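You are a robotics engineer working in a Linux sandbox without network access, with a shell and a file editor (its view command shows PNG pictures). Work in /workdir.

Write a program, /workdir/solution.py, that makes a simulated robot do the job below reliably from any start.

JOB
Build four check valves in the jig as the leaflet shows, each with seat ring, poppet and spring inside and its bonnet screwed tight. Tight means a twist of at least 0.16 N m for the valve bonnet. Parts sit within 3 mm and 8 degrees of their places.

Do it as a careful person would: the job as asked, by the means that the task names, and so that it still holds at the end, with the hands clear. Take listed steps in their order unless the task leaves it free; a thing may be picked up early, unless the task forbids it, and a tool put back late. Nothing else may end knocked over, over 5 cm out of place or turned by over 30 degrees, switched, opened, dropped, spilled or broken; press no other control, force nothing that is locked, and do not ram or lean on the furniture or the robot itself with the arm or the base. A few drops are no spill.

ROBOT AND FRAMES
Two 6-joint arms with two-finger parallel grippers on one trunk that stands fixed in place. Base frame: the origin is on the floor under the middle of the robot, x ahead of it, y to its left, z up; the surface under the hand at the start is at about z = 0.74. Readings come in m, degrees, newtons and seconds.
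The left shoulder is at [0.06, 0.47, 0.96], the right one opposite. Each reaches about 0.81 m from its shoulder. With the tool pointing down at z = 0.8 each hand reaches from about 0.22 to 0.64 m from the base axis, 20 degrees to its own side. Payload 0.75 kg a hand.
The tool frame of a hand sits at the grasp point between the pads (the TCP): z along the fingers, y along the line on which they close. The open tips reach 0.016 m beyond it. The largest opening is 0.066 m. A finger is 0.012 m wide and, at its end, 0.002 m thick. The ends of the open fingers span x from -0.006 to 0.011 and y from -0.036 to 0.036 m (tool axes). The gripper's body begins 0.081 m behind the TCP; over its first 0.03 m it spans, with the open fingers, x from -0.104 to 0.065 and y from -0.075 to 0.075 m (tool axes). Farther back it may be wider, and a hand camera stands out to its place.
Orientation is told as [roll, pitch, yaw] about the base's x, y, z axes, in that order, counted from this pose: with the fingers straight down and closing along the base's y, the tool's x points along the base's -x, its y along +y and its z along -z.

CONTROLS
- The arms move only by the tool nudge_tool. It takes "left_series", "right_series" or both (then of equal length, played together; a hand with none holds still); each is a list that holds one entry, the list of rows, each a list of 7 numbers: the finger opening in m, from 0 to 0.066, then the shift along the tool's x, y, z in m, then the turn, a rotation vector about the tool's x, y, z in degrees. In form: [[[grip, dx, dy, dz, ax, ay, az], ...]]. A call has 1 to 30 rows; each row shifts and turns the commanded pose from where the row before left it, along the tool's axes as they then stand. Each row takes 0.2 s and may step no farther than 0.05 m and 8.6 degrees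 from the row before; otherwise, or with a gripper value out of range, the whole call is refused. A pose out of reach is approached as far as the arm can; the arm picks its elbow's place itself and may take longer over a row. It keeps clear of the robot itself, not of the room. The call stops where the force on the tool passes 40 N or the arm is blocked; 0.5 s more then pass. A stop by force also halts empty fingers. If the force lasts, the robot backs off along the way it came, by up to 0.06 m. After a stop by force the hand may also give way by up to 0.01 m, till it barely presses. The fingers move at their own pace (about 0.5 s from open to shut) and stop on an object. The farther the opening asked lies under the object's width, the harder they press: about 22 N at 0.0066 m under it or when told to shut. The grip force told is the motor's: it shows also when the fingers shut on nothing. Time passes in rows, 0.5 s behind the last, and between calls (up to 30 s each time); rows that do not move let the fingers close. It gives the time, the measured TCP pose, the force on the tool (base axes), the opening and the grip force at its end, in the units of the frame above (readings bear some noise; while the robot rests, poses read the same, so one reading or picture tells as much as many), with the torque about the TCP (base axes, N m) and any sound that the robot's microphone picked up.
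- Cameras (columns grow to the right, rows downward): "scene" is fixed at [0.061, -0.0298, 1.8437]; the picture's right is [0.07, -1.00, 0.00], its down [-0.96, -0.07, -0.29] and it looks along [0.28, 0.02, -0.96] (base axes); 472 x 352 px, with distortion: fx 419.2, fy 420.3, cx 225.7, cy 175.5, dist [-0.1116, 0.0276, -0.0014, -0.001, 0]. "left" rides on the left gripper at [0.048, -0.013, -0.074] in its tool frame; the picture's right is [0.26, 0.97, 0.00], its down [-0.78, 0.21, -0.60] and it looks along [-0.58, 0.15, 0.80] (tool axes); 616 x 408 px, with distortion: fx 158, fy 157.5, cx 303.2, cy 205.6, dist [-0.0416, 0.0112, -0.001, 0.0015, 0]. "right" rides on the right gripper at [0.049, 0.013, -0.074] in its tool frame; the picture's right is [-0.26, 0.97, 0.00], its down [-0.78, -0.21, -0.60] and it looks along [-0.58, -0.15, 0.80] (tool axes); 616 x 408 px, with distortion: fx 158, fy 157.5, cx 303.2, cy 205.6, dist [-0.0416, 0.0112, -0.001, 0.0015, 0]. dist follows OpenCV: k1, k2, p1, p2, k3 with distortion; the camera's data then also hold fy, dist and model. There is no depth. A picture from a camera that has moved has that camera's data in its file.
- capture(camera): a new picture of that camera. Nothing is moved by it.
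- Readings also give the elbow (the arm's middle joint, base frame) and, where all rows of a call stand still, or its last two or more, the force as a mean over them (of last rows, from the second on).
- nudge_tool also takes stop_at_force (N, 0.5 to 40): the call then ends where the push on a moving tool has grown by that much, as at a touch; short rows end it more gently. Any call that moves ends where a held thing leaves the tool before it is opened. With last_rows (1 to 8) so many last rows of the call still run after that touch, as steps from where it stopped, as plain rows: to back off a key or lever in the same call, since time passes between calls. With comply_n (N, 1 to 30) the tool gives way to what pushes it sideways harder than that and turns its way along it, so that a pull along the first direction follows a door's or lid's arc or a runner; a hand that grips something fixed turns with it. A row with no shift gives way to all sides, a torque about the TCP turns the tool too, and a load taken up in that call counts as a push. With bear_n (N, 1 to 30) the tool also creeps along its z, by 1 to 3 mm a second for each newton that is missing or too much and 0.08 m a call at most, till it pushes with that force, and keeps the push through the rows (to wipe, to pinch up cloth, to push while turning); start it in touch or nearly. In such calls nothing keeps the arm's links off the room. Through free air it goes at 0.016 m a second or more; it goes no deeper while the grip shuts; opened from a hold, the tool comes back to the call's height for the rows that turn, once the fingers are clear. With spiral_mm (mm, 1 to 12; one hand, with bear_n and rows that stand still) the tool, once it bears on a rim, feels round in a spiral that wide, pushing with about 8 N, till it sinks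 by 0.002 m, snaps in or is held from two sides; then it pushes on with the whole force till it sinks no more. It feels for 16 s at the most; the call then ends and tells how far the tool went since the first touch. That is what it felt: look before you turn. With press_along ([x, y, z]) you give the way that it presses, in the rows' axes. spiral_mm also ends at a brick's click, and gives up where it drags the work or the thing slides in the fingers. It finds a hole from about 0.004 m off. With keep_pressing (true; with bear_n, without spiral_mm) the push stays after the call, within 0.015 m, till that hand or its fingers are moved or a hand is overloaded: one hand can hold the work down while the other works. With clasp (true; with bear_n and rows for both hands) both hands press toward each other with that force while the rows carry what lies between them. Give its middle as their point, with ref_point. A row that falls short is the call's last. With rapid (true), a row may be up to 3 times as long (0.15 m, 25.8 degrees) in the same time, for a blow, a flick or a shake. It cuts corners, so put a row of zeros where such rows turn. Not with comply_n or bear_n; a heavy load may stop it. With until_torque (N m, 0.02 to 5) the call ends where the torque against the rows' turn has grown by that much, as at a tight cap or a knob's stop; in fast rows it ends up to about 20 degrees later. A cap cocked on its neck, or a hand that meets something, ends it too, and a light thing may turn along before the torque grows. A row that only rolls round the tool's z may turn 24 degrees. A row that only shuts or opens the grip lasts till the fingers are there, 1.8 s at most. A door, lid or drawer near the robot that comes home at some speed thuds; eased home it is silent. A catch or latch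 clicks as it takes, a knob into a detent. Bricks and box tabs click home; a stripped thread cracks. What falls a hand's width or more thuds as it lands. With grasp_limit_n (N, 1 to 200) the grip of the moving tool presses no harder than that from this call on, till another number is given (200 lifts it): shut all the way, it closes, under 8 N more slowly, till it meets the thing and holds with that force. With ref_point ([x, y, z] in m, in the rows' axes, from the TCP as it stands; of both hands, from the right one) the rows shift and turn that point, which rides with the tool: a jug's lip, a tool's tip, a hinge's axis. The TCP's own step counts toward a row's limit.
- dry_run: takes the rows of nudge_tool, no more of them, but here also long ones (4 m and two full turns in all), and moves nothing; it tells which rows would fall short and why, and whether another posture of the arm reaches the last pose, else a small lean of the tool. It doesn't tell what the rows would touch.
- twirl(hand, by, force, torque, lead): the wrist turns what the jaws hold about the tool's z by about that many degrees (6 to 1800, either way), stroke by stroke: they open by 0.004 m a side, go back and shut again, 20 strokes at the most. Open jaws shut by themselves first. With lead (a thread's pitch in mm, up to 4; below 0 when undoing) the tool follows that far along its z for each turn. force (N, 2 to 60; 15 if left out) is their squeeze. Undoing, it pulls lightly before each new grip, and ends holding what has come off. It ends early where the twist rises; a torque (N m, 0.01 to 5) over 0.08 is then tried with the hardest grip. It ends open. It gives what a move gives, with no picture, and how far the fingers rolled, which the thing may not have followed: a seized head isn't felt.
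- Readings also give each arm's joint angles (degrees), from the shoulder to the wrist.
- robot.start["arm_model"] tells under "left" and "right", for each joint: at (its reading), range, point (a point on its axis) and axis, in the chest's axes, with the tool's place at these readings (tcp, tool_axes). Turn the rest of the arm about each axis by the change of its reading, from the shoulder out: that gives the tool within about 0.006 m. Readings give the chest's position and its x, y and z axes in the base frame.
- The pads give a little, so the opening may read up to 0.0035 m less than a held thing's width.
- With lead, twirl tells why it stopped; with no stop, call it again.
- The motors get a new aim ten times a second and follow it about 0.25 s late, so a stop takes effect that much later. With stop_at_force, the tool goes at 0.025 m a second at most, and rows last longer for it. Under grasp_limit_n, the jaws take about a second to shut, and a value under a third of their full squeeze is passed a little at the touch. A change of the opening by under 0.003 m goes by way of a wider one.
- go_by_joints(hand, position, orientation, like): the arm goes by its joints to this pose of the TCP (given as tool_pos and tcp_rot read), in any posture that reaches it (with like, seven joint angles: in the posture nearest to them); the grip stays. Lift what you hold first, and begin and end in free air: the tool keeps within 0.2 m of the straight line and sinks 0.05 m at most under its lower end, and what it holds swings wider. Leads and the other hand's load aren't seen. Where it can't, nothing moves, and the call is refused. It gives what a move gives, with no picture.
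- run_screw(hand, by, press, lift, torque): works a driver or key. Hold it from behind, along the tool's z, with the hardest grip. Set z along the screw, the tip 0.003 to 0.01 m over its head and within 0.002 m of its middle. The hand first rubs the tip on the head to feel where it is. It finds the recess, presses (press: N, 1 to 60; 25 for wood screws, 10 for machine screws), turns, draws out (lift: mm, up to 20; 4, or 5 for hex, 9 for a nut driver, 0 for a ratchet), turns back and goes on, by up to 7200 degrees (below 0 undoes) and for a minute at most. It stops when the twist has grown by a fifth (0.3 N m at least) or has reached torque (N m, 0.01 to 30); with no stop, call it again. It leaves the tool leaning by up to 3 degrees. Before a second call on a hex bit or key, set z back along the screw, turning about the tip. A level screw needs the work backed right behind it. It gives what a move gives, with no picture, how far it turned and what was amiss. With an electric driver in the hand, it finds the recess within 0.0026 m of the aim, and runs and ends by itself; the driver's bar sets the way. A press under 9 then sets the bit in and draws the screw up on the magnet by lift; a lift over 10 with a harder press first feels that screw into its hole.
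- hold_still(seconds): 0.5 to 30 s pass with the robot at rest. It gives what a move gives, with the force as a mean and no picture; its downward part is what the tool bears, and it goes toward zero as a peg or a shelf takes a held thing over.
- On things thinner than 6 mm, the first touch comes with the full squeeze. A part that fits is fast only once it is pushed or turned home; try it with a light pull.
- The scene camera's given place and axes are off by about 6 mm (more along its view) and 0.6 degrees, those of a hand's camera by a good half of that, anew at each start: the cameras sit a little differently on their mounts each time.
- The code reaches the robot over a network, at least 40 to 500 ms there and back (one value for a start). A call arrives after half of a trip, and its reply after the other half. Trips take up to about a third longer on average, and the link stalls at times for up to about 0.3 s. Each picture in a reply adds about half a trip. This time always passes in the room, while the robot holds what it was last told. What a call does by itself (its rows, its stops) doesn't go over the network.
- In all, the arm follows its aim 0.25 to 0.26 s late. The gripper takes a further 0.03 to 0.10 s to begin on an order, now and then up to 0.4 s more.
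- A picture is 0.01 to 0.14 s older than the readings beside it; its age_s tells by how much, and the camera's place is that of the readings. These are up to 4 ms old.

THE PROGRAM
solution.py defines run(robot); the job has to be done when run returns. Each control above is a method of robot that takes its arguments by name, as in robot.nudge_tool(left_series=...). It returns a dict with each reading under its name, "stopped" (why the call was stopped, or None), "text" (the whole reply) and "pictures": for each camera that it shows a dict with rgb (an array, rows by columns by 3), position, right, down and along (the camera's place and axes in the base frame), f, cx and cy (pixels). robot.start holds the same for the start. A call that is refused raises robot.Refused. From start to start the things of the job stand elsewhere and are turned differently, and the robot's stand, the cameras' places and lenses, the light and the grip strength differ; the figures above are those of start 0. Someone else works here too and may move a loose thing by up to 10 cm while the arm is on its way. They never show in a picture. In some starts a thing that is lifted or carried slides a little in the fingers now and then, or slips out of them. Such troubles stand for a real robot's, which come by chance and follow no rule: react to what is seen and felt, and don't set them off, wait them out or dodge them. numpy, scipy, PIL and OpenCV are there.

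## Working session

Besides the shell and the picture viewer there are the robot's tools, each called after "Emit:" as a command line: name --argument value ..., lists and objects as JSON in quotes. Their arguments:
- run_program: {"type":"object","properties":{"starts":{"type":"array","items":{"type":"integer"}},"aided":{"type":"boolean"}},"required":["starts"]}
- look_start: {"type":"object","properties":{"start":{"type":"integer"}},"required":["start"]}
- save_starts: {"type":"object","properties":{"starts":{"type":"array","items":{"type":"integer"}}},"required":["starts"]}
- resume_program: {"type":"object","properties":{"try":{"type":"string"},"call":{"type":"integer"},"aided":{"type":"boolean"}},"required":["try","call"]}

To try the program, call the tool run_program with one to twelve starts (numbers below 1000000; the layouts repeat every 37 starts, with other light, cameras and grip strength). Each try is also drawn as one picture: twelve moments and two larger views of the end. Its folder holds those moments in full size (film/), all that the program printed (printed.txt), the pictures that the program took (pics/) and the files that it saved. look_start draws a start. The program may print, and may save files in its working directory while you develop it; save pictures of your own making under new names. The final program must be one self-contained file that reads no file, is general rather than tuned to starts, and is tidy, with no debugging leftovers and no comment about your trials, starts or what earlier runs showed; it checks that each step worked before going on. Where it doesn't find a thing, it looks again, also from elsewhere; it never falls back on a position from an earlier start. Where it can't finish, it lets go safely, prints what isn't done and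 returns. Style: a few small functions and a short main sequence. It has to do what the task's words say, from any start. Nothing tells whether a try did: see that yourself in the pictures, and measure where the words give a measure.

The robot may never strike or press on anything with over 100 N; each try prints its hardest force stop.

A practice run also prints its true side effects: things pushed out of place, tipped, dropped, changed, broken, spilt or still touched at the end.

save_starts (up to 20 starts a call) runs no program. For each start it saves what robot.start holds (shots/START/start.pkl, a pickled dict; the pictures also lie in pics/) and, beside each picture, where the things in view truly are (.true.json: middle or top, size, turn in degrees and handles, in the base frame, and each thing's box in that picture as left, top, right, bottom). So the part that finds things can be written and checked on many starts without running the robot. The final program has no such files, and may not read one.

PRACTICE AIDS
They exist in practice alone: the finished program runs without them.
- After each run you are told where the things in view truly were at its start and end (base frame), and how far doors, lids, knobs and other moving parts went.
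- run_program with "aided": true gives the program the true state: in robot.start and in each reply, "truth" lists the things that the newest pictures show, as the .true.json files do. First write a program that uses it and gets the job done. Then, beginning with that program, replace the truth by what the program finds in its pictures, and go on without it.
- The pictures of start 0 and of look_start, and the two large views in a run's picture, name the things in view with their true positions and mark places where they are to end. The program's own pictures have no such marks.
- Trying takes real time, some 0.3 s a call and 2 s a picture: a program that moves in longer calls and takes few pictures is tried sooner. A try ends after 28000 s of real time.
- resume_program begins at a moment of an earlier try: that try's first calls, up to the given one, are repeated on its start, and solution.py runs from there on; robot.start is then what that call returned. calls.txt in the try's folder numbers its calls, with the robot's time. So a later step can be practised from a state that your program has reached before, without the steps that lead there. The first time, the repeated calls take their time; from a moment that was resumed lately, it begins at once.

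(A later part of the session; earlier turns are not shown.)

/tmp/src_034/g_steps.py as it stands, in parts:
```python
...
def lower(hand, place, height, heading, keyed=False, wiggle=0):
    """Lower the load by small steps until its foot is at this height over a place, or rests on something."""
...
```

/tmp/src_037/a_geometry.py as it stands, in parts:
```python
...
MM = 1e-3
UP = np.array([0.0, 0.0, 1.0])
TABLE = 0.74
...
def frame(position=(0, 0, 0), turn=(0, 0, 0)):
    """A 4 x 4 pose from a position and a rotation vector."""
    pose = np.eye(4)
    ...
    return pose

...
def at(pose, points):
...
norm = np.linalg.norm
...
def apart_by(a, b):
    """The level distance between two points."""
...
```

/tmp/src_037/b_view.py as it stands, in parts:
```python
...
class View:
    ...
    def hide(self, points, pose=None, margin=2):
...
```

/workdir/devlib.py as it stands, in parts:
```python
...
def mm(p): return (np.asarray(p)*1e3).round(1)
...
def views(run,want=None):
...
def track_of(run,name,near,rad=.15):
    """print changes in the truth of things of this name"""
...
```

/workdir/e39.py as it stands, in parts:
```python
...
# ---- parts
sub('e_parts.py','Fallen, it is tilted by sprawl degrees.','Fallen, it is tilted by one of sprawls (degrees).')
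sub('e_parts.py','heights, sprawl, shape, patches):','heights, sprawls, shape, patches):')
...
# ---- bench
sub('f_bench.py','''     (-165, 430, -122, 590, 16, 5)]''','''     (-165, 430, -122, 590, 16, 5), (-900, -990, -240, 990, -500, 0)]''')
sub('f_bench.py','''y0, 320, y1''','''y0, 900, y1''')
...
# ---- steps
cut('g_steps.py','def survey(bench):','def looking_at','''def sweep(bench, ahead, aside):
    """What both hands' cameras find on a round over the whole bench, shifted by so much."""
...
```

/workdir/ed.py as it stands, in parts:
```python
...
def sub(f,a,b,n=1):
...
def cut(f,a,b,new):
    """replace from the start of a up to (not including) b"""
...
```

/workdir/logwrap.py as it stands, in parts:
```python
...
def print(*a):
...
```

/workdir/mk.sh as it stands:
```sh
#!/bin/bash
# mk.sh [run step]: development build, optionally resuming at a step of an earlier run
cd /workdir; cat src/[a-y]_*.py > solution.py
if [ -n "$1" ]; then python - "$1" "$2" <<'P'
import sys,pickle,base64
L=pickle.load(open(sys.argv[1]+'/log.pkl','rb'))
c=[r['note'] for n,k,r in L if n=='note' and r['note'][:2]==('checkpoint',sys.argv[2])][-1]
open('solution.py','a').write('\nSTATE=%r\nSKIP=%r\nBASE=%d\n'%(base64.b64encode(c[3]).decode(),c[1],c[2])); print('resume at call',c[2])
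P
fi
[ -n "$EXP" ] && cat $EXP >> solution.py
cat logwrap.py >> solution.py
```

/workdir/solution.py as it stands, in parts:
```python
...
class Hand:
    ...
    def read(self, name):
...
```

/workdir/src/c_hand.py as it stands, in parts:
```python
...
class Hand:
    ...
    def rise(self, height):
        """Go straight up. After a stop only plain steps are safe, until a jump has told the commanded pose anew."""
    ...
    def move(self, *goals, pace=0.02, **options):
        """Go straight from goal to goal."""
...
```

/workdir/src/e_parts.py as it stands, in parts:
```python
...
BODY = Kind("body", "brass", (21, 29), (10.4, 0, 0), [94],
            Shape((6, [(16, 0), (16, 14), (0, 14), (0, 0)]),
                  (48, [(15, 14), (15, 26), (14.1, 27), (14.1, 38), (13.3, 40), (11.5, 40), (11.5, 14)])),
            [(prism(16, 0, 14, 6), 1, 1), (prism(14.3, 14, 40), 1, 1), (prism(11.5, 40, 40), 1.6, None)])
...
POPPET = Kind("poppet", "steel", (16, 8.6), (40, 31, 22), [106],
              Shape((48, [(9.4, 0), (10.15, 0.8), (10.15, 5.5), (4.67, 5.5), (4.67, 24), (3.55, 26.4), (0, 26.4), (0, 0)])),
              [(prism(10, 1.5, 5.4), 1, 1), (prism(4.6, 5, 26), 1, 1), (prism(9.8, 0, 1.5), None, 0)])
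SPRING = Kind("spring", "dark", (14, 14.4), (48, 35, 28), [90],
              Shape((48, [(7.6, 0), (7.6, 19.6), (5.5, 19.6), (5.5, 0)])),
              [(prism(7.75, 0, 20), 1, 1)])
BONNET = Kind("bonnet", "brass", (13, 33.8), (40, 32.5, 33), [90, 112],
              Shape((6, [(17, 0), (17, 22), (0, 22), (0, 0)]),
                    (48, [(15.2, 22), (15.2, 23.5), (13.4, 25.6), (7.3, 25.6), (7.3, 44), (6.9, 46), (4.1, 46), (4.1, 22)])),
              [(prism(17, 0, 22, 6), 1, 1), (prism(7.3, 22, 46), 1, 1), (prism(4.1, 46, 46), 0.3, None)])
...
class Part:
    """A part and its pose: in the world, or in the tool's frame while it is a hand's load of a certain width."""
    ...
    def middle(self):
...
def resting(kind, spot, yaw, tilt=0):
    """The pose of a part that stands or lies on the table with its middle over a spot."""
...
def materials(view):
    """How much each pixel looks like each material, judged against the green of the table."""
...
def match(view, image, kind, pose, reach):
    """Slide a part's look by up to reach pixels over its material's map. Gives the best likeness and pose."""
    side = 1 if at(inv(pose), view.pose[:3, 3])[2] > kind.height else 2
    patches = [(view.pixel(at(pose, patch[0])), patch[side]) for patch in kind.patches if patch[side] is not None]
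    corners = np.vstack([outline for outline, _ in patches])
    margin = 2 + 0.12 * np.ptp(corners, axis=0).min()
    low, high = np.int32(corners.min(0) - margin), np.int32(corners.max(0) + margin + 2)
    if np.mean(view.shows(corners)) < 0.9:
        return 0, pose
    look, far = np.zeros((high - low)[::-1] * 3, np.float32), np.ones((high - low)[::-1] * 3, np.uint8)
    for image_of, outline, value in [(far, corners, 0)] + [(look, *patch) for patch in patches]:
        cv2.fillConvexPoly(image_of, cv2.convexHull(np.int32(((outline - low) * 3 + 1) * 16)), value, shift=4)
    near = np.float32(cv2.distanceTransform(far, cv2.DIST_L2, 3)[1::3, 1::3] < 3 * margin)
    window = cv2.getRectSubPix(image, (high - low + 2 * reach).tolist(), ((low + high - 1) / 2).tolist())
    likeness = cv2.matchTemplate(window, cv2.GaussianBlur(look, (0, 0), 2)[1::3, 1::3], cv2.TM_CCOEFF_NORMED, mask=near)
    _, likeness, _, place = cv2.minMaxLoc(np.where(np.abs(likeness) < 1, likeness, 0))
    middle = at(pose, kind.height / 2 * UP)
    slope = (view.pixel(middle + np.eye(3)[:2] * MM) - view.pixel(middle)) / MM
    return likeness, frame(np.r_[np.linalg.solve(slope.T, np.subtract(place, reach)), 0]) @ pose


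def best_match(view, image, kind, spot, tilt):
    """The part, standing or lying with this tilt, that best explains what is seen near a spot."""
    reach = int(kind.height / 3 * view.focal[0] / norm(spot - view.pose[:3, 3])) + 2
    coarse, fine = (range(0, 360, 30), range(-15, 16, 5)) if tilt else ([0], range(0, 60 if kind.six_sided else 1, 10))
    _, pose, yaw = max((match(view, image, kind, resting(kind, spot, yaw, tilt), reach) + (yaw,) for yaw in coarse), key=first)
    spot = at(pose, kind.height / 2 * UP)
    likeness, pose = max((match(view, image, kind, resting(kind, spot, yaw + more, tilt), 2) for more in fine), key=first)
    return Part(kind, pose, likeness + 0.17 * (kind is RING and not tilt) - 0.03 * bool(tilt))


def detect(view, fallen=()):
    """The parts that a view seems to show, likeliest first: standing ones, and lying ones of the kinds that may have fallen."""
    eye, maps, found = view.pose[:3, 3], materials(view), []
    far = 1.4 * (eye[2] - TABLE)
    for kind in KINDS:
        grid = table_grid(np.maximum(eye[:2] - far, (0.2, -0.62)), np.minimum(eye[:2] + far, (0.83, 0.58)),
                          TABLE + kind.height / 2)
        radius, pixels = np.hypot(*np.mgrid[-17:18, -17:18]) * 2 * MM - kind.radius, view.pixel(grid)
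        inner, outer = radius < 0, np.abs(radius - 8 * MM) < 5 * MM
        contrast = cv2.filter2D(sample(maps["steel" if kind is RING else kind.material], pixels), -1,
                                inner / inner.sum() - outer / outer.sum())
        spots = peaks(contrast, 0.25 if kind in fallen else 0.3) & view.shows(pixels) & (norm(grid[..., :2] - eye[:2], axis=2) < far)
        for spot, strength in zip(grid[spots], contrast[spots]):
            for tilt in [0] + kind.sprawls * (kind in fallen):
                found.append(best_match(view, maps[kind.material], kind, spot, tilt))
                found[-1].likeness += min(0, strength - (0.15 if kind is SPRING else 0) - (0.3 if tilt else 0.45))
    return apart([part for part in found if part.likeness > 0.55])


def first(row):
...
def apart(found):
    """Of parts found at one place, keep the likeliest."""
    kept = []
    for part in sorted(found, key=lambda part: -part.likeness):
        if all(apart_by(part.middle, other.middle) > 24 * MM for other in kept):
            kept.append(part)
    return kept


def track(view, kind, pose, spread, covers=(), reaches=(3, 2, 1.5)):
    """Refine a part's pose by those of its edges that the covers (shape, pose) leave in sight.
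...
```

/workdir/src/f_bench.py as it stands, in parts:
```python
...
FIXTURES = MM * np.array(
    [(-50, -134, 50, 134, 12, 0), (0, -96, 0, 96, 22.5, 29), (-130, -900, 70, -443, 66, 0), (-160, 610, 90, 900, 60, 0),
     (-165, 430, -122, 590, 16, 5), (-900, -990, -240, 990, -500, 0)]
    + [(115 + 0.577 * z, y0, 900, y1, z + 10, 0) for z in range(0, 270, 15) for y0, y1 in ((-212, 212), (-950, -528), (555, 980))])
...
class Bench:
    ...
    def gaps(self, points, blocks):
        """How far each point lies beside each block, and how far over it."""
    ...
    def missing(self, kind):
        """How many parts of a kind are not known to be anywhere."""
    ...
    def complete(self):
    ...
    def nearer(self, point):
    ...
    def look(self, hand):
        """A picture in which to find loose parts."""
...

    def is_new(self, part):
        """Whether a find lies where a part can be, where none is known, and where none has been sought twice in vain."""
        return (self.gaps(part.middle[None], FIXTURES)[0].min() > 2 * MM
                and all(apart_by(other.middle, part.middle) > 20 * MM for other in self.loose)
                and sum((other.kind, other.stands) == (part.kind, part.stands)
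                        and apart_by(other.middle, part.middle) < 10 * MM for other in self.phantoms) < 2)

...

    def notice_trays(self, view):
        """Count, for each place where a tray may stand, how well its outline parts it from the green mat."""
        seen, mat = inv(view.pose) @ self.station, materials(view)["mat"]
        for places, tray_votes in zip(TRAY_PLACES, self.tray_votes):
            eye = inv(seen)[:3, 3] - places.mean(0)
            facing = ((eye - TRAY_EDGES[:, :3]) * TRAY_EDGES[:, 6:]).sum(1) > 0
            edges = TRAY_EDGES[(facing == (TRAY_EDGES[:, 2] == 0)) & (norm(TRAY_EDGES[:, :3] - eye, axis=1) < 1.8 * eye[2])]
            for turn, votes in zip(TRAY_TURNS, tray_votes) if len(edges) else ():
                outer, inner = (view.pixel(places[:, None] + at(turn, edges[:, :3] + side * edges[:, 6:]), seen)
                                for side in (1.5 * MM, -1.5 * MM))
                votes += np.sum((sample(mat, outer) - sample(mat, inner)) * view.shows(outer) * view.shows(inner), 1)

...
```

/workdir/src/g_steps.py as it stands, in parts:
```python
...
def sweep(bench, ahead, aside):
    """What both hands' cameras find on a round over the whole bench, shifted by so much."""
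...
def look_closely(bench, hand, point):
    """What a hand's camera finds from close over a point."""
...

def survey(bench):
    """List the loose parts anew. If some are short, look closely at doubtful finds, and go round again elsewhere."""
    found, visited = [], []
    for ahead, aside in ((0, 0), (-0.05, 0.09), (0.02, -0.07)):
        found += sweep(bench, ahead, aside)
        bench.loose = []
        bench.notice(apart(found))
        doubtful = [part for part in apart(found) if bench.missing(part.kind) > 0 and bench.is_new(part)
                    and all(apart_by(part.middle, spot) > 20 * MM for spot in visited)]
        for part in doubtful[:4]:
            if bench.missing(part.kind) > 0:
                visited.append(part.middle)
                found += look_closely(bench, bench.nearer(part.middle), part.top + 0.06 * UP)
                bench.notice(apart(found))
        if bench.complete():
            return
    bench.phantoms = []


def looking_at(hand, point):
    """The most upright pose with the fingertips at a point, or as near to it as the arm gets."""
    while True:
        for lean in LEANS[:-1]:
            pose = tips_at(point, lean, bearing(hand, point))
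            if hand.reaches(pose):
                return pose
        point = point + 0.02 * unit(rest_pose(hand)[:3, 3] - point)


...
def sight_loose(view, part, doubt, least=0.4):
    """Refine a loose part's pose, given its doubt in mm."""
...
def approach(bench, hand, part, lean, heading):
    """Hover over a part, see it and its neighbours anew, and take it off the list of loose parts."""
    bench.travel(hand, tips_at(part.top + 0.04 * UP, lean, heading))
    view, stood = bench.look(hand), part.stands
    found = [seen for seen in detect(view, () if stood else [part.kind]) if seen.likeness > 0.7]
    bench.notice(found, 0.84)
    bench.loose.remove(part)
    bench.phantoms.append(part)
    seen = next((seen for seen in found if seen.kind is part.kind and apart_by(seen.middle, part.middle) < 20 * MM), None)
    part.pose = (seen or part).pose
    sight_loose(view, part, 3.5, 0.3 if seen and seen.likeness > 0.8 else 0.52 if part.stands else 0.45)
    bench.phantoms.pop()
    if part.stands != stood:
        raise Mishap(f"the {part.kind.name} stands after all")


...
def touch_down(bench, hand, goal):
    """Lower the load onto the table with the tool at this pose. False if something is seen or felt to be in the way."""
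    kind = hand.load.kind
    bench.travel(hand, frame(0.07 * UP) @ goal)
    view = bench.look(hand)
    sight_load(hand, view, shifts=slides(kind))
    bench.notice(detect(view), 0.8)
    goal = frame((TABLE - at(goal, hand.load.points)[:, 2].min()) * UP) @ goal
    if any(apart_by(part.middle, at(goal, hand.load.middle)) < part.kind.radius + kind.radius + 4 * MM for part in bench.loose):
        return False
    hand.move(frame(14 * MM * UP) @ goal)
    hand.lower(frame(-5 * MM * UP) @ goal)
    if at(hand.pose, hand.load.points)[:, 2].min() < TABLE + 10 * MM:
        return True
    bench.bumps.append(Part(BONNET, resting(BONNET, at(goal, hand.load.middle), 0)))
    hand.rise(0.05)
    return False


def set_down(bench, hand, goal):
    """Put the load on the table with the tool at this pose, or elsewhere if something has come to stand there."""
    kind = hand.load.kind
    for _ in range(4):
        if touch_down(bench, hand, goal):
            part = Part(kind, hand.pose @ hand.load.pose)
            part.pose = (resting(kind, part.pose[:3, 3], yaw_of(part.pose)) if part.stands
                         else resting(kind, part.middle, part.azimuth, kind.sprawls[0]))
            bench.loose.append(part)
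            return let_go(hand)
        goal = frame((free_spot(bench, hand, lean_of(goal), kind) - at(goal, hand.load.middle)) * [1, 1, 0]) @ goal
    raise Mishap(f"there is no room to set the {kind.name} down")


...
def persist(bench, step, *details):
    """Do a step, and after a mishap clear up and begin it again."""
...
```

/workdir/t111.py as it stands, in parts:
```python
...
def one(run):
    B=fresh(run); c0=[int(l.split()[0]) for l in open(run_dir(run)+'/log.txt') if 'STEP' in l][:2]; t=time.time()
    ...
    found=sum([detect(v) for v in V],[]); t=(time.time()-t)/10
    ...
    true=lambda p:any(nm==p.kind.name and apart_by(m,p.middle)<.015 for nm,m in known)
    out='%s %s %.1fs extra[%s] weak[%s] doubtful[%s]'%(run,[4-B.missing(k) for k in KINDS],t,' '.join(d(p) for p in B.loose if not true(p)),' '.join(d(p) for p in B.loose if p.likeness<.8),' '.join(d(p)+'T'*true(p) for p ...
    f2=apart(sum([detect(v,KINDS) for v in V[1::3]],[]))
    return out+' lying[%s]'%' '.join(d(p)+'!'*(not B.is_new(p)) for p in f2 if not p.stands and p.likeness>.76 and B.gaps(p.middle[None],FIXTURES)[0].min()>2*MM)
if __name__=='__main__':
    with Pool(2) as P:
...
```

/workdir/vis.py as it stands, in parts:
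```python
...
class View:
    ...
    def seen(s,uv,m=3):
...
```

View /workdir/v/a.png

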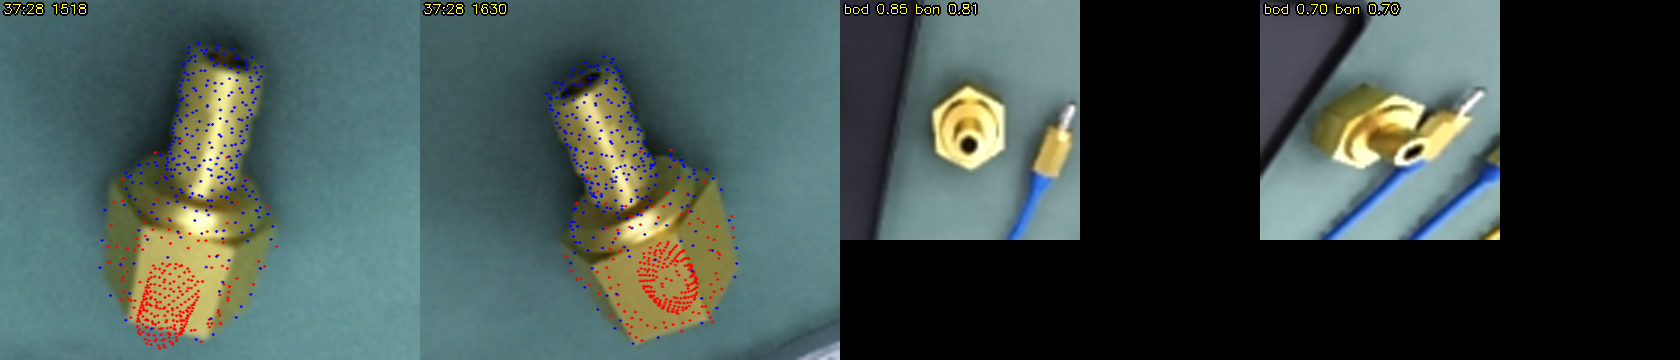

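```bash
cd /workdir && python - <<'E'
from ed import *
sub('e_parts.py','''    """Slide a part's look by up to reach pixels over its material's map. Gives the best likeness and pose."""''','''    """Slide a part's look by up to reach pixels over its material's map. Gives the best likeness and pose.

    The fixtures are steel-grey or dark too, so for such parts only the nearest surroundings count."""''')
sub('e_parts.py','''[1::3, 1::3] < 3 * margin)''','''[1::3, 1::3] < 3 * margin) if kind in (POPPET, SPRING) else None''')
cut('e_parts.py','def best_match(','    return Part(kind, pose, likeness + 0.17','''def best_match(view, image, kind, spot, tilt):
    """The part, standing or lying with this tilt, that best explains what is seen near a spot."""
    def tried(pose, yaw, reach):
        return match(view, image, kind, resting(kind, at(pose, kind.height / 2 * UP), yaw, tilt), reach) + (yaw,)
    reach = int(kind.height / 3 * view.focal[0] / norm(spot - view.pose[:3, 3])) + 2
    coarse, fine = (range(0, 360, 30), range(-15, 16, 5)) if tilt else ([0], range(0, 60 if kind.six_sided else 1, 10))
    fits = sorted((tried(frame(spot), yaw, reach) for yaw in coarse), key=first)[-5:]
    _, pose, yaw = max((tried(pose, yaw, reach // 2) for _, pose, yaw in fits), key=first) if tilt else fits[0]
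    likeness, pose, _ = max((tried(pose, yaw + more, 2) for more in fine), key=first)
''')
sub('e_parts.py','''    return apart([part for part in found if part.likeness > 0.55])''','''    return [part for part in found if part.likeness > 0.55]''')
sub('e_parts.py','''seems to show, likeliest first: standing''','''seems to show: standing''')
sub('e_parts.py','''"""Of parts found at one place, keep the likeliest."""''','''"""Of parts found at one place, keep the likeliest; and put the likeliest first."""''')
cut('f_bench.py','    def is_new(','    def notice_trays','''    def news(self, found):
        """The finds that lie where a part can be, where none is known, and where no such part was sought twice in vain."""
        found = apart([part for part in found if sum((other.kind, other.stands) == (part.kind, part.stands)
                       and apart_by(other.middle, part.middle) < 10 * MM for other in self.phantoms) < 2])
        return [part for part in found if self.gaps(part.middle[None], FIXTURES)[0].min() > 2 * MM
                and all(apart_by(other.middle, part.middle) > 20 * MM for other in self.loose)]

    def notice(self, found, least=0.72):
        """Take in the detected parts that are new; doubtful ones only while their kind is short."""
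        for part in self.news(found):
            if part.likeness > (least + 0.05 * (not part.stands) if self.missing(part.kind) > 0 else 0.84 if part.stands else 1):
                self.loose.append(part)

''')
sub('g_steps.py','''        bench.notice(apart(found))
        doubtful = [part for part in apart(found) if bench.missing(part.kind) > 0 and bench.is_new(part)
                    and all(''','''        bench.notice(found)
        doubtful = [part for part in bench.news(found) if bench.missing(part.kind) > 0
                    and all(''')
sub('g_steps.py','''                bench.notice(apart(found))''','''                bench.notice(found)''')
sub('g_steps.py','''[seen for seen in detect(view, () if stood else [part.kind]) if''','''[seen for seen in apart(detect(view, () if stood else [part.kind])) if''')
sub('t111.py',"[p for p in apart(found) if B.missing(p.kind)>0 and B.is_new(p)]","[p for p in B.news(found) if B.missing(p.kind)>0]")
sub('t111.py',"    f2=apart(","    return out\n    f2=apart(")
E
python t111.py | grep -v "\[4, 4, 4, 4, 4\].*extra\[\]"; python - <<'E'
from devlib import *
for run,c,f in (('37:31',109,()),('37:28',1518,[BONNET]),('37:28',1630,[BONNET]),('37:28',1211,[BONNET])):
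    for v in views(run,{c}):
        if not f:
            p=[x for x in v.notes if x[0]=='fit'][-1]; v.hide(BODY.shape.points,p[2])
        F=apart(detect(v,f)); print([(p.kind.name,mm(p.middle),round(p.tilt),round(p.likeness,2)) for p in F if p.kind is BONNET])
        if f: p=[p for p in F if p.kind is BONNET and not p.stands][0]; sight_loose(v,p,3.5,0); print(mm(p.middle),p.tilt,track(v,BONNET,p.pose,[1,1,1,1,1,1])[1])
E
grep -n -A16 "set_down" runs/037_start31/log.txt | head -24 | cut -c1-170; python -c "
from devlib import *
track_of('37:31','bonnet',(0.4,0.03),.08)"
```

```text
37:30 [4, 4, 3, 3, 3] 0.4s extra[] weak[] doubtful[pop 0.71@-134,380 spr 0.70@39,-181T pop 0.70@68,67T spr 0.63@145,-224]
37:32 [4, 4, 4, 4, 4] 0.5s extra[pop 0.83@35,-147] weak[] doubtful[]
37:35 [4, 4, 4, 3, 4] 0.5s extra[] weak[] doubtful[spr 0.66@-180,185 spr 0.65@-90,-33 spr 0.58@-107,-427T spr 0.57@-180,323]
27:13 [5, 4, 4, 3, 3] 0.6s extra[bod 0.88@-138,376] weak[pop 0.76@-66,-24] doubtful[spr 0.69@219,-238T spr 0.59@62,606 spr 0.58@-176,322]
27:16 [4, 4, 4, 3, 4] 0.5s extra[] weak[] doubtful[spr 0.70@-199,-289 spr 0.68@-62,-8T spr 0.66@145,-231 spr 0.57@-64,-56]
27:18 [4, 4, 4, 3, 4] 0.5s extra[] weak[] doubtful[spr 0.65@16,-315T spr 0.56@-175,331]
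27:20 [4, 3, 4, 4, 4] 0.6s extra[] weak[spr 0.73@41,-153] doubtful[sea 0.68@-63,18T]
[('bonnet', array([432.7,  45.1, 765. ]), 0, 0.78)]
[('bonnet', array([332.9, -55.8, 757.4]), 112, 0.84)]
[332.5 -56.9 757.2] 111.95058334802725 0.3482142857142857
[('bonnet', array([311.8, -52.5, 757.4]), 112, 0.93), ('bonnet', array([335.8, -61.5, 759. ]), 90, 0.79)]
[313.8 -53.8 755.4] 112.29659059759481 0.7422680412371134
[('bonnet', array([500. , 280.8, 757.4]), 112, 0.75)]
[497.7 279.2 755.9] 112.00350405787144 0.496
15:74  set_down [353.  112.  745.7] lean 30 heading 20
16-78    load [-1.7 -0.2 -0.9] change [0.  0.1 0. ] [ 0.2 -0.3 -0. ] 0.77 w 19.2 T[ 8.1 -3.9] z[47. 56.] tilt 1 yaw 133.0
17-86      lower [1.3 1.5 6.2] [-3.4 -9.8  7.5]
18-89    put [355.3 113.6 742. ] yaw -35.5 tilt 0.0
19-89  pick body left (15, -15) [588.6 126.8 742. ] yaw 10.0 tilt 0.0 0.98
20-96    loose [591.1 126.7 740. ] yaw 5.4 tilt 0.0 0.71 T[ 5.9 -4.7] z[-12.  28.] tilt 0 yaw 65.0
21-98    loose [590.8 126.5 739.1] yaw 5.2 tilt 0.0 0.72 T[ 6.2 -4.5] z[-12.  28.] tilt 0 yaw 65.0
22-101      centre -0.1,-0.3,7.2 -1.8,0.2,-1.1 0.3,-0.6,-1.3
23-102    loose [590.4 126.7 740. ] yaw 5.0 tilt 0.0 0.65 T[ 6.6 -4.7] z[-12.  28.] tilt 0 yaw 65.0
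24-103      centre 0.8,-0.8,-1.1 -0.4,-0.2,-3.3
25-103      sink 0.0,0.0,-0.5 fz 1
26-103    closed in [-0.4 -0.2 -0.8]
27-104    shut 29.5 [589.6 126.8 760.2]
28-105    load [-1.3  0.1 -0.5] change [ 0.3 -0.2  0.1] [-0.5  0.2  0.1] 0.73 w 29.5 T[ 6.3 -3.4] z[-12.  28.] tilt 0 yaw 65.0
29-105    gripped 29.5 27.0 [-1.3  0.1 -0.5]
30:105  set_down [417.  16. 761.] lean 15 heading -55
31-109    load [-1.3  0.1 -0.7] change [-0.1 -0.   0.2] [-0.1 -0.  -0.1] 0.76 w 29.5 T[ 6.5 -3.4] z[48. 88.] tilt 0 yaw 35.0
32-114      lower [ 1.7 -3.  25.2] [ 3.9 -7.   8.4]
33-117    put [419.4  11.6 742. ] yaw -24.8 tilt 0.0
34-117 STEP fit body 1 t=200
35-117  pick body left (20, 25) [390.2 425.5 742. ] yaw 30.0 tilt 0.0 0.95
36-121    loose [392.  426.8 739.4] yaw 28.0 tilt 0.0 0.73 T[ 8.  -3.8] z[-12.  28.] tilt 0 yaw -31.0
37-123    loose [392.4 427.  738.7] yaw 87.8 tilt 0.0 0.76 T[ 7.6 -4. ] z[-12.  28.] tilt 0 yaw -31.0
38-126      centre 0.5,-0.3,5.7 -1.0,1.1,1.6 -1.2,-0.5,-0.0
```

```bash
cd /workdir && python - <<'E'
from ed import *
cut('g_steps.py','def survey(bench):','def looking_at','''def doubtful(bench, found, visited):
    """The likeliest unvisited find that may make up for a short kind, or else one of a kind that there are too many of."""
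    parts = ([part for part in bench.news(found) if bench.missing(part.kind) > 0 and part.likeness > 0.64]
             + [part for part in bench.loose[::-1] if bench.missing(part.kind) < 0 and part.likeness < 0.93]
             + [part for part in bench.news(found) if bench.missing(part.kind) > 0])
    return next((part for part in parts if all(apart_by(part.middle, spot) > 20 * MM for spot in visited)), None)


def survey(bench):
    """List the loose parts anew. If some are short, look closely at doubtful finds, and go round again elsewhere."""
    found, visited = [], []
    for ahead, aside in ((0, 0), (-0.05, 0.09), (0.02, -0.07)):
        found += sweep(bench, ahead, aside)
        for looks_left in range(4, -1, -1):
            bench.loose = []
            bench.notice(found)
            if bench.complete():
                return
            part = doubtful(bench, found, visited)
            if part and looks_left:
                visited.append(part.middle)
                found = [other for other in found if apart_by(other.middle, part.middle) > 15 * MM]
                found += look_closely(bench, bench.nearer(part.middle), part.top + 0.05 * UP)
    bench.phantoms = []


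''')
sub('g_steps.py','''    found = [seen for seen in apart(detect(view, () if stood else [part.kind])) if seen.likeness > 0.7]
''','''    found = detect(view, () if stood else [kind])
    found += [best_match(view, materials(view)[kind.material], kind, part.middle, tilt) for tilt in kind.sprawls if not stood]
    found = apart([seen for seen in found if seen.likeness > 0.7])
''')
sub('g_steps.py','''    view, stood = bench.look(hand), part.stands
''','''    view, kind, stood = bench.look(hand), part.kind, part.stands
''')
sub('g_steps.py','''if seen.kind is part.kind and apart_by''','''if seen.kind is kind and apart_by''')
sub('g_steps.py','''f"the {part.kind.name} stands after all"''','''f"the {kind.name} stands after all"''')
cut('g_steps.py','''    bench.notice(detect(view), 0.8)''','''def set_down(''','''    found = [part for part in detect(view) if part.likeness > 0.65]
    bench.notice(found, 0.84)
    goal = frame((TABLE - at(goal, hand.load.points)[:, 2].min()) * UP) @ goal
    spot = at(goal, hand.load.middle)
    if all(apart_by(part.middle, spot) > part.kind.radius + kind.radius + 4 * MM for part in bench.loose + found):
        hand.move(frame(14 * MM * UP) @ goal)
        hand.lower(frame(-5 * MM * UP) @ goal)
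        if at(hand.pose, hand.load.points)[:, 2].min() < TABLE + 10 * MM:
            return True
        hand.rise(0.05)
    bench.bumps.append(Part(BONNET, resting(BONNET, spot, 0)))
    return False


''')
E
python - <<'E'
from devlib import *
for run,c,sp in (('37:28',1518,(.31,-.05,.757)),('37:28',1211,(.505,.281,.757))):
    for v in views(run,{c}):
        F=detect(v,[BONNET])+[best_match(v,materials(v)['brass'],BONNET,np.array(sp),t) for t in (90,112)]
        print([(mm(p.middle),round(p.tilt),round(p.azimuth),round(p.likeness,2)) for p in F if p.kind is BONNET and apart_by(p.middle,np.array(sp))<.04])
        p=[p for p in apart(F) if p.kind is BONNET and not p.stands][0]; sight_loose(v,p,3.5,0); print(mm(p.middle),p.tilt,track(v,BONNET,p.pose,[1,1,1,1,1,1])[1])
E
grep -h -B3 " put " runs/03[57]_*/log.txt | grep lower | sed 's/.*lower \[\(.*\)\] \[.*/\1/' | awk '{printf "%s ",$3}'
```

```text
[(array([329.9, -57.9, 765. ]), 0, 0, 0.81), (array([335.1, -57.6, 759. ]), 90, -5, 0.83), (array([332.9, -55.8, 757.4]), 112, 0, 0.84), (array([311.5, -52. , 759. ]), 90, 165, 0.87), (array([310. , -52.7, 757.4]), 112, 165, 0.92)]
[312.7 -53.6 755.8] 111.96276145785225 0.6909090909090909
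[(array([494.4, 272. , 765. ]), 0, 0, 0.57), (array([500.4, 281.6, 759. ]), 90, 50, 0.74), (array([500. , 280.8, 757.4]), 112, 50, 0.75), (array([501.2, 281.9, 759. ]), 90, 45, 0.74), (array([500.7, 281. , 757.4]), 112, 50, 0.74)]
[497.7 279.2 755.9] 112.00350405787144 0.496
4.7 5.7 5.8 1.4 1.7 6.7 3.3 3.9 5.2 4.9 4.2 7. 4.9 4.9 5.3 6.2 25.2 4.1 5.4 4.4 2. 5. 1.8 5.7 2.9 3.8 0.8 3.1 3.6 5.6 5.4 4.4 4.9 4.1 5. 
```

```bash
cd /workdir && cat > xa.py <<'E'
CAP=5; NOSCREW=1; LIMIT=1700
PUSH=[0]
_fi=feel_in
def feel_in(B,h,n,hd,place,shift):
    return _fi(B,h,n,hd,place,frame(at(frame(turn=np.radians(hd)*UP),[PUSH[0],0,0]))@shift)
def build(bench):
    persist(bench, survey)
    if abs(bench.jig[0,3]-.575)<.02: persist(bench, clear_behind_jig)
    order=np.argsort([abs(nest[1, 3]) for nest in bench.nests])[:3]
    for n in order: persist(bench, fit, BODY, n)
    for i,n in enumerate(order):
        bench.valves[n]+=[Part(k,bench.valves[n][0].pose@frame(k.seat*UP)) for k in KINDS[1:4]]
        PUSH[0]=[0,3*MM,3.5*MM][i]
        persist(bench, fit, BONNET, n)
E
EXP=xa.py ./mk.sh && python -c "import ast;ast.parse(open('solution.py').read())"
```

```text
(no output)
```

Emit:
run_program --starts '[28,29,32,34,30,35,31,13]' --aided true

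```text
start 28: the program ran to its end; ended at 533 s after 267 calls; force stops 0; side effects: none; picture: runs/039_start28/film.png
truly, at the start (base frame, m): valve body middle [0.553, 0.072, 0.76], turned 18.0 degrees; valve body middle [0.347, -0.086, 0.76], turned -82.0 degrees; valve body middle [0.306, 0.017, 0.76], turned -141.0 degrees; valve body middle [0.372, 0.098, 0.76], turned 102.0 degrees; seat ring middle [0.47, -0.402, 0.744], turned 176.0 degrees; seat ring middle [0.299, -0.128, 0.744], turned 85.0 degrees; seat ring middle [0.582, -0.302, 0.744], turned 25.0 degrees; seat ring middle [0.557, -0.384, 0.744], turned 79.0 degrees; poppet middle [0.407, -0.279, 0.757], turned 11.0 degrees; poppet middle [0.405, -0.084, 0.753], turned -42.0 degrees; poppet middle [0.277, -0.312, 0.753], turned -22.0 degrees; poppet middle [0.505, -0.207, 0.757], turned 87.0 degrees; valve spring middle [0.545, -0.087, 0.75], turned -129.0 degrees; valve spring middle [0.349, -0.39, 0.75], turned -60.0 degrees; valve spring middle [0.41, -0.232, 0.754], turned 143.0 degrees; valve spring middle [0.316, -0.218, 0.754], turned -96.0 degrees
truly, at the end (base frame, m): valve body middle [0.553, 0.072, 0.76], turned 18.0 degrees; valve body middle [0.474, -0.041, 0.772], turned -90.0 degrees; valve body middle [0.474, 0.086, 0.772], turned -150.0 degrees; valve body middle [0.473, 0.022, 0.772], turned 90.0 degrees; seat ring middle [0.47, -0.402, 0.744], turned 176.0 degrees; seat ring middle [0.299, -0.128, 0.744], turned 85.0 degrees; seat ring middle [0.582, -0.302, 0.744], turned 25.0 degrees; seat ring middle [0.557, -0.384, 0.744], turned 79.0 degrees; poppet middle [0.407, -0.279, 0.757], turned 11.0 degrees; poppet middle [0.405, -0.084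, 0.753], turned -42.0 degrees; poppet middle [0.277, -0.312, 0.753], turned -22.0 degrees; poppet middle [0.505, -0.207, 0.757], turned 87.0 degrees; valve spring middle [0.545, -0.087, 0.75], turned -129.0 degrees; valve spring middle [0.349, -0.39, 0.75], turned -60.0 degrees; valve spring middle [0.41, -0.232, 0.754], turned 143.0 degrees; valve spring middle [0.316, -0.218, 0.754], turned -96.0 degrees

start 29: the program ran to its end; ended at 474 s after 261 calls; force stops 0; side effects: none; picture: runs/039_start29/film.png
truly, at the start (base frame, m): valve body middle [0.407, 0.128, 0.76], turned -70.0 degrees; valve body middle [0.391, 0.257, 0.764], turned 175.0 degrees; valve body middle [0.267, 0.285, 0.76], turned 111.0 degrees; valve body middle [0.358, 0.314, 0.764], turned 160.0 degrees; seat ring middle [0.533, -0.321, 0.748], turned 111.0 degrees; seat ring middle [0.443, -0.336, 0.748], turned -118.0 degrees; seat ring middle [0.367, 0.068, 0.744], turned 29.0 degrees; seat ring middle [0.561, -0.041, 0.744], turned 87.0 degrees; poppet middle [0.57, -0.187, 0.753], turned -8.0 degrees; poppet middle [0.541, 0.018, 0.753], turned -66.0 degrees; poppet middle [0.374, -0.121, 0.753], turned -157.0 degrees; poppet middle [0.561, -0.096, 0.753], turned 162.0 degrees; valve spring middle [0.608, -0.333, 0.75], turned 42.0 degrees; valve spring middle [0.364, -0.051, 0.75], turned -75.0 degrees; valve spring middle [0.647, -0.298, 0.75], turned 113.0 degrees; valve spring middle [0.404, -0.397, 0.75], turned 49.0 degrees
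truly, at the end (base frame, m): valve body middle [0.474, -0.042, 0.772], turned -90.0 degrees; valve body middle [0.475, 0.022, 0.772], turned -150.0 degrees; valve body middle [0.474, 0.086, 0.772], turned 90.0 degrees; valve body middle [0.358, 0.314, 0.764], turned 160.0 degrees; seat ring middle [0.533, -0.321, 0.748], turned 111.0 degrees; seat ring middle [0.443, -0.336, 0.748], turned -118.0 degrees; seat ring middle [0.367, 0.068, 0.744], turned 29.0 degrees; seat ring middle [0.561, -0.041, 0.744], turned 87.0 degrees; poppet middle [0.57, -0.187, 0.753], turned -8.0 degrees; poppet middle [0.541, 0.018, 0.753], turned -66.0 degrees; poppet middle [0.374, -0.121, 0.753], turned -157.0 degrees; poppet middle [0.561, -0.096, 0.753], turned 162.0 degrees; valve spring middle [0.608, -0.333, 0.75], turned 42.0 degrees; valve spring middle [0.364, -0.051, 0.75], turned -75.0 degrees; valve spring middle [0.647, -0.298, 0.75], turned 113.0 degrees; valve spring middle [0.404, -0.397, 0.75], turned 49.0 degrees

start 32: the program ran to its end; ended at 482 s after 265 calls; force stops 0; side effects: none; picture: runs/039_start32/film.png
truly, at the start (base frame, m): valve body middle [0.609, 0.264, 0.76], turned -122.0 degrees; valve body middle [0.397, 0.0, 0.76], turned -68.0 degrees; valve body middle [0.28, 0.113, 0.76], turned -134.0 degrees; valve body middle [0.315, 0.048, 0.76], turned -18.0 degrees; seat ring middle [0.633, -0.383, 0.744], turned -97.0 degrees; seat ring middle [0.304, -0.006, 0.744], turned 106.0 degrees; seat ring middle [0.363, -0.407, 0.744], turned -63.0 degrees; seat ring middle [0.704, -0.289, 0.744], turned 109.0 degrees; poppet middle [0.51, -0.158, 0.753], turned 69.0 degrees; poppet middle [0.368, -0.067, 0.753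], turned -96.0 degrees; poppet middle [0.557, -0.022, 0.753], turned -3.0 degrees; poppet middle [0.448, -0.298, 0.757], turned -69.0 degrees; valve spring middle [0.35, -0.121, 0.75], turned 108.0 degrees; valve spring middle [0.274, -0.044, 0.75], turned 75.0 degrees; valve spring middle [0.551, -0.079, 0.75], turned 66.0 degrees; valve spring middle [0.422, -0.184, 0.754], turned 103.0 degrees
truly, at the end (base frame, m): valve body middle [0.609, 0.264, 0.76], turned -122.0 degrees; valve body middle [0.475, 0.086, 0.772], turned -90.0 degrees; valve body middle [0.474, 0.022, 0.772], turned -30.0 degrees; seat ring middle [0.633, -0.383, 0.744], turned -97.0 degrees; seat ring middle [0.304, -0.006, 0.744], turned 106.0 degrees; seat ring middle [0.363, -0.407, 0.744], turned -63.0 degrees; seat ring middle [0.704, -0.289, 0.744], turned 109.0 degrees; poppet middle [0.51, -0.158, 0.753], turned 69.0 degrees; poppet middle [0.368, -0.067, 0.753], turned -96.0 degrees; poppet middle [0.557, -0.022, 0.753], turned -3.0 degrees; poppet middle [0.448, -0.298, 0.757], turned -69.0 degrees; valve spring middle [0.35, -0.121, 0.75], turned 108.0 degrees; valve spring middle [0.274, -0.044, 0.75], turned 75.0 degrees; valve spring middle [0.551, -0.079, 0.75], turned 66.0 degrees; valve spring middle [0.422, -0.184, 0.754], turned 103.0 degrees; valve bonnet middle [0.474, 0.022, 0.807], turned 110.0 degrees
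97 trying again: the body is no longer where it was

start 34: the program ran to its end; ended at 930 s after 464 calls; force stops 0; side effects: cv bonnet is still touched; picture: runs/039_start34/film.png
truly, at the start (base frame, m): valve body middle [0.407, -0.094, 0.76], turned 45.0 degrees; valve body middle [0.57, 0.204, 0.764], turned 91.0 degrees; valve body middle [0.339, -0.075, 0.76], turned 150.0 degrees; valve body middle [0.338, -0.009, 0.76], turned 34.0 degrees; seat ring middle [0.695, -0.315, 0.744], turned 168.0 degrees; seat ring middle [0.574, -0.362, 0.748], turned 25.0 degrees; seat ring middle [0.341, -0.188, 0.744], turned -24.0 degrees; seat ring middle [0.648, -0.3, 0.744], turned 179.0 degrees; poppet middle [0.365, -0.353, 0.757], turned -58.0 degrees; poppet middle [0.46, -0.077, 0.753], turned 174.0 degrees; poppet middle [0.594, -0.054, 0.753], turned -175.0 degrees; poppet middle [0.44, -0.15, 0.753], turned 29.0 degrees; valve spring middle [0.617, -0.211, 0.75], turned 146.0 degrees; valve spring middle [0.481, -0.472, 0.75], turned -81.0 degrees; valve spring middle [0.424, -0.444, 0.75], turned -83.0 degrees; valve spring middle [0.381, -0.165, 0.75], turned 90.0 degrees
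truly, at the end (base frame, m): valve body middle [0.405, -0.244, 0.811], turned -4.0 degrees; valve body middle [0.524, 0.035, 0.772], turned 90.0 degrees; valve body middle [0.525, -0.028, 0.772], turned 150.0 degrees; valve body middle [0.338, -0.009, 0.76], turned 34.0 degrees; seat ring middle [0.695, -0.315, 0.744], turned 168.0 degrees; seat ring middle [0.574, -0.362, 0.748], turned 25.0 degrees; seat ring middle [0.341, -0.188, 0.744], turned -24.0 degrees; seat ring middle [0.648, -0.3, 0.744], turned 179.0 degrees; poppet middle [0.365, -0.353, 0.757], turned -58.0 degrees; poppet middle [0.46, -0.077, 0.753], turned 174.0 degrees; poppet middle [0.594, -0.054, 0.753], turned -175.0 degrees; poppet middle [0.44, -0.15, 0.753], turned 30.0 degrees; valve spring middle [0.617, -0.211, 0.75], turned 146.0 degrees; valve spring middle [0.481, -0.472, 0.75], turned -81.0 degrees; valve spring middle [0.424, -0.444, 0.75], turned -83.0 degrees; valve spring middle [0.381, -0.165, 0.75], turned 90.0 degrees
312 trying again: the bonnet does not go in
350 trying again: there is no room to set the bonnet down
387 trying again: there is no room to set the bonnet down
414 trying again: there is no room to set the bonnet down
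448 trying again: the right arm did not get where it was sent
464 trying again: the way is out of the right arm's reach

start 30: the program ran to its end; ended at 643 s after 351 calls; force stops 0; side effects: none; picture: runs/039_start30/film.png
truly, at the start (base frame, m): valve body middle [0.515, 0.253, 0.764], turned -117.0 degrees; valve body middle [0.415, -0.048, 0.76], turned 67.0 degrees; valve body middle [0.386, 0.342, 0.764], turned -15.0 degrees; valve body middle [0.717, 0.401, 0.76], turned -140.0 degrees; seat ring middle [0.433, 0.105, 0.744], turned 13.0 degrees; seat ring middle [0.399, -0.205, 0.748], turned -58.0 degrees; seat ring middle [0.554, -0.258, 0.748], turned 148.0 degrees; seat ring middle [0.506, -0.269, 0.748], turned 151.0 degrees; poppet middle [0.591, 0.107, 0.753], turned -71.0 degrees; poppet middle [0.353, -0.091, 0.753], turned -4.0 degrees; poppet middle [0.424, 0.009, 0.753], turned -10.0 degrees; poppet middle [0.717, -0.223, 0.753], turned 140.0 degrees; valve spring middle [0.342, -0.378, 0.75], turned 136.0 degrees; valve spring middle [0.56, -0.141, 0.754], turned -158.0 degrees; valve spring middle [0.412, -0.341, 0.75], turned -79.0 degrees; valve spring middle [0.648, -0.288, 0.75], turned 13.0 degrees
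truly, at the end (base frame, m): valve body middle [0.524, 0.072, 0.772], turned -150.0 degrees; valve body middle [0.524, -0.056, 0.772], turned 30.0 degrees; valve body middle [0.386, 0.342, 0.764], turned -15.0 degrees; valve body middle [0.524, 0.009, 0.772], turned -150.0 degrees; seat ring middle [0.433, 0.105, 0.744], turned 13.0 degrees; seat ring middle [0.399, -0.205, 0.748], turned -58.0 degrees; seat ring middle [0.554, -0.258, 0.748], turned 148.0 degrees; seat ring middle [0.506, -0.269, 0.748], turned 151.0 degrees; poppet middle [0.591, 0.107, 0.753], turned -71.0 degrees; poppet middle [0.353, -0.091, 0.753], turned -4.0 degrees; poppet middle [0.424, 0.009, 0.753], turned -10.0 degrees; poppet middle [0.717, -0.223, 0.753], turned 140.0 degrees; valve spring middle [0.342, -0.378, 0.75], turned 136.0 degrees; valve spring middle [0.56, -0.141, 0.754], turned -158.0 degrees; valve spring middle [0.412, -0.341, 0.75], turned -79.0 degrees; valve spring middle [0.648, -0.288, 0.75], turned 13.0 degrees
181 trying again: stopped in row 11 (right hand): the held thing left the tool; the commanded pose is now the measured one

start 35: the program ran to its end; ended at 1571 s after 739 calls; force stops 0; side effects: none; picture: runs/039_start35/film.png
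truly, at the start (base frame, m): valve body middle [0.45, 0.037, 0.76], turned 156.0 degrees; valve body middle [0.387, 0.02, 0.76], turned -49.0 degrees; valve body middle [0.434, -0.122, 0.76], turned -141.0 degrees; valve body middle [0.319, -0.003, 0.76], turned -34.0 degrees; seat ring middle [0.67, -0.37, 0.744], turned 88.0 degrees; seat ring middle [0.563, -0.264, 0.744], turned 75.0 degrees; seat ring middle [0.597, -0.149, 0.744], turned -160.0 degrees; seat ring middle [0.4, -0.41, 0.748], turned -120.0 degrees; poppet middle [0.367, -0.195, 0.753], turned -57.0 degrees; poppet middle [0.375, -0.12, 0.753], turned -46.0 degrees; poppet middle [0.549, -0.416, 0.757], turned -114.0 degrees; poppet middle [0.423, -0.245, 0.753], turned 114.0 degrees; valve spring middle [0.417, -0.535, 0.75], turned -82.0 degrees; valve spring middle [0.672, -0.414, 0.75], turned 133.0 degrees; valve spring middle [0.507, -0.485, 0.75], turned 70.0 degrees; valve spring middle [0.738, -0.396, 0.75], turned 147.0 degrees
truly, at the end (base frame, m): valve body middle [0.45, 0.037, 0.76], turned 156.0 degrees; valve body middle [0.524, -0.077, 0.772], turned -30.0 degrees; valve body middle [0.525, -0.014, 0.772], turned -150.0 degrees; valve body middle [0.524, -0.142, 0.772], turned -91.0 degrees; seat ring middle [0.67, -0.37, 0.744], turned 88.0 degrees; seat ring middle [0.563, -0.264, 0.744], turned 75.0 degrees; seat ring middle [0.597, -0.149, 0.744], turned -160.0 degrees; seat ring middle [0.4, -0.41, 0.748], turned -120.0 degrees; poppet middle [0.367, -0.195, 0.753], turned -57.0 degrees; poppet middle [0.375, -0.12, 0.753], turned -46.0 degrees; poppet middle [0.549, -0.416, 0.757], turned -114.0 degrees; poppet middle [0.423, -0.245, 0.753], turned 114.0 degrees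; valve spring middle [0.417, -0.535, 0.75], turned -82.0 degrees; valve spring middle [0.672, -0.414, 0.75], turned 133.0 degrees; valve spring middle [0.507, -0.485, 0.75], turned 70.0 degrees; valve spring middle [0.738, -0.396, 0.75], turned 147.0 degrees
184 trying again: stopped in row 10 (right hand): the held thing left the tool; the commanded pose is now the measured one
339 trying again: stopped in row 12 (right hand): the held thing left the tool; the commanded pose is now the measured one
612 trying again: stopped in row 11 (right hand): the held thing left the tool; the commanded pose is now the measured one

start 31: the program ran to its end; ended at 514 s after 313 calls; force stops 0; side effects: none; picture: runs/039_start31/film.png
truly, at the start (base frame, m): valve body middle [0.404, -0.039, 0.76], turned 72.0 degrees; valve body middle [0.4, 0.423, 0.76], turned -31.0 degrees; valve body middle [0.597, 0.122, 0.76], turned 65.0 degrees; valve body middle [0.332, 0.429, 0.76], turned -168.0 degrees; seat ring middle [0.609, -0.056, 0.744], turned 169.0 degrees; seat ring middle [0.528, -0.327, 0.744], turned 73.0 degrees; seat ring middle [0.429, 0.102, 0.744], turned -117.0 degrees; seat ring middle [0.326, -0.144, 0.744], turned -110.0 degrees; poppet middle [0.603, -0.096, 0.753], turned 172.0 degrees; poppet middle [0.526, -0.205, 0.757], turned -115.0 degrees; poppet middle [0.41, -0.088, 0.753], turned -84.0 degrees; poppet middle [0.31, -0.204, 0.753], turned 37.0 degrees; valve spring middle [0.445, -0.371, 0.75], turned -142.0 degrees; valve spring middle [0.329, -0.34, 0.75], turned 120.0 degrees; valve spring middle [0.487, -0.144, 0.754], turned 73.0 degrees; valve spring middle [0.485, -0.281, 0.754], turned 150.0 degrees
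truly, at the end (base frame, m): valve body middle [0.524, 0.008, 0.772], turned 90.0 degrees; valve body middle [0.524, 0.072, 0.772], turned -30.0 degrees; valve body middle [0.599, 0.123, 0.76], turned 72.0 degrees; valve body middle [0.524, -0.056, 0.772], turned 90.0 degrees; seat ring middle [0.609, -0.056, 0.744], turned 169.0 degrees; seat ring middle [0.528, -0.327, 0.744], turned 73.0 degrees; seat ring middle [0.429, 0.102, 0.744], turned -117.0 degrees; seat ring middle [0.326, -0.144, 0.744], turned -110.0 degrees; poppet middle [0.603, -0.096, 0.753], turned 172.0 degrees; poppet middle [0.526, -0.205, 0.757], turned -115.0 degrees; poppet middle [0.41, -0.088, 0.753], turned -84.0 degrees; poppet middle [0.31, -0.204, 0.753], turned 37.0 degrees; valve spring middle [0.445, -0.371, 0.75], turned -142.0 degrees; valve spring middle [0.329, -0.34, 0.75], turned 120.0 degrees; valve spring middle [0.487, -0.144, 0.754], turned 73.0 degrees; valve spring middle [0.485, -0.281, 0.754], turned 150.0 degrees
72 trying again: stopped in row 11 (left hand): the held thing left the tool; the commanded pose is now the measured one
82 trying again: the body is no longer where it was

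start 13: the program ran to its end; ended at 584 s after 295 calls; force stops 0; side effects: none; picture: runs/039_start13/film.png
truly, at the start (base frame, m): valve body middle [0.379, 0.19, 0.764], turned -88.0 degrees; valve body middle [0.33, -0.005, 0.76], turned -90.0 degrees; valve body middle [0.544, 0.386, 0.76], turned 87.0 degrees; valve body middle [0.484, 0.387, 0.76], turned 76.0 degrees; seat ring middle [0.57, -0.235, 0.744], turned 71.0 degrees; seat ring middle [0.285, -0.059, 0.744], turned -139.0 degrees; seat ring middle [0.358, -0.411, 0.744], turned 179.0 degrees; seat ring middle [0.547, 0.07, 0.744], turned -27.0 degrees; poppet middle [0.408, -0.033, 0.753], turned -158.0 degrees; poppet middle [0.355, -0.088, 0.753], turned 175.0 degrees; poppet middle [0.497, -0.216, 0.757], turned 127.0 degrees; poppet middle [0.438, -0.191, 0.757], turned 159.0 degrees; valve spring middle [0.306, -0.118, 0.75], turned 91.0 degrees; valve spring middle [0.694, -0.246, 0.75], turned -136.0 degrees; valve spring middle [0.473, -0.391, 0.75], turned 77.0 degrees; valve spring middle [0.428, -0.246, 0.754], turned -148.0 degrees
truly, at the end (base frame, m): valve body middle [0.379, 0.19, 0.764], turned -88.0 degrees; valve body middle [0.475, -0.042, 0.772], turned -90.0 degrees; valve body middle [0.474, 0.023, 0.772], turned 30.0 degrees; valve body middle [0.474, 0.086, 0.772], turned 30.0 degrees; seat ring middle [0.57, -0.235, 0.744], turned 71.0 degrees; seat ring middle [0.285, -0.059, 0.744], turned -139.0 degrees; seat ring middle [0.358, -0.411, 0.744], turned 179.0 degrees; seat ring middle [0.547, 0.07, 0.744], turned -27.0 degrees; poppet middle [0.408, -0.033, 0.753], turned -158.0 degrees; poppet middle [0.355, -0.088, 0.753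], turned 175.0 degrees; poppet middle [0.497, -0.216, 0.757], turned 127.0 degrees; poppet middle [0.438, -0.191, 0.757], turned 159.0 degrees; valve spring middle [0.306, -0.118, 0.75], turned 91.0 degrees; valve spring middle [0.694, -0.246, 0.75], turned -136.0 degrees; valve spring middle [0.473, -0.391, 0.75], turned 77.0 degrees; valve spring middle [0.428, -0.246, 0.754], turned -148.0 degrees
182 trying again: stopped in row 12 (left hand): the held thing left the tool; the commanded pose is now the measured one
```

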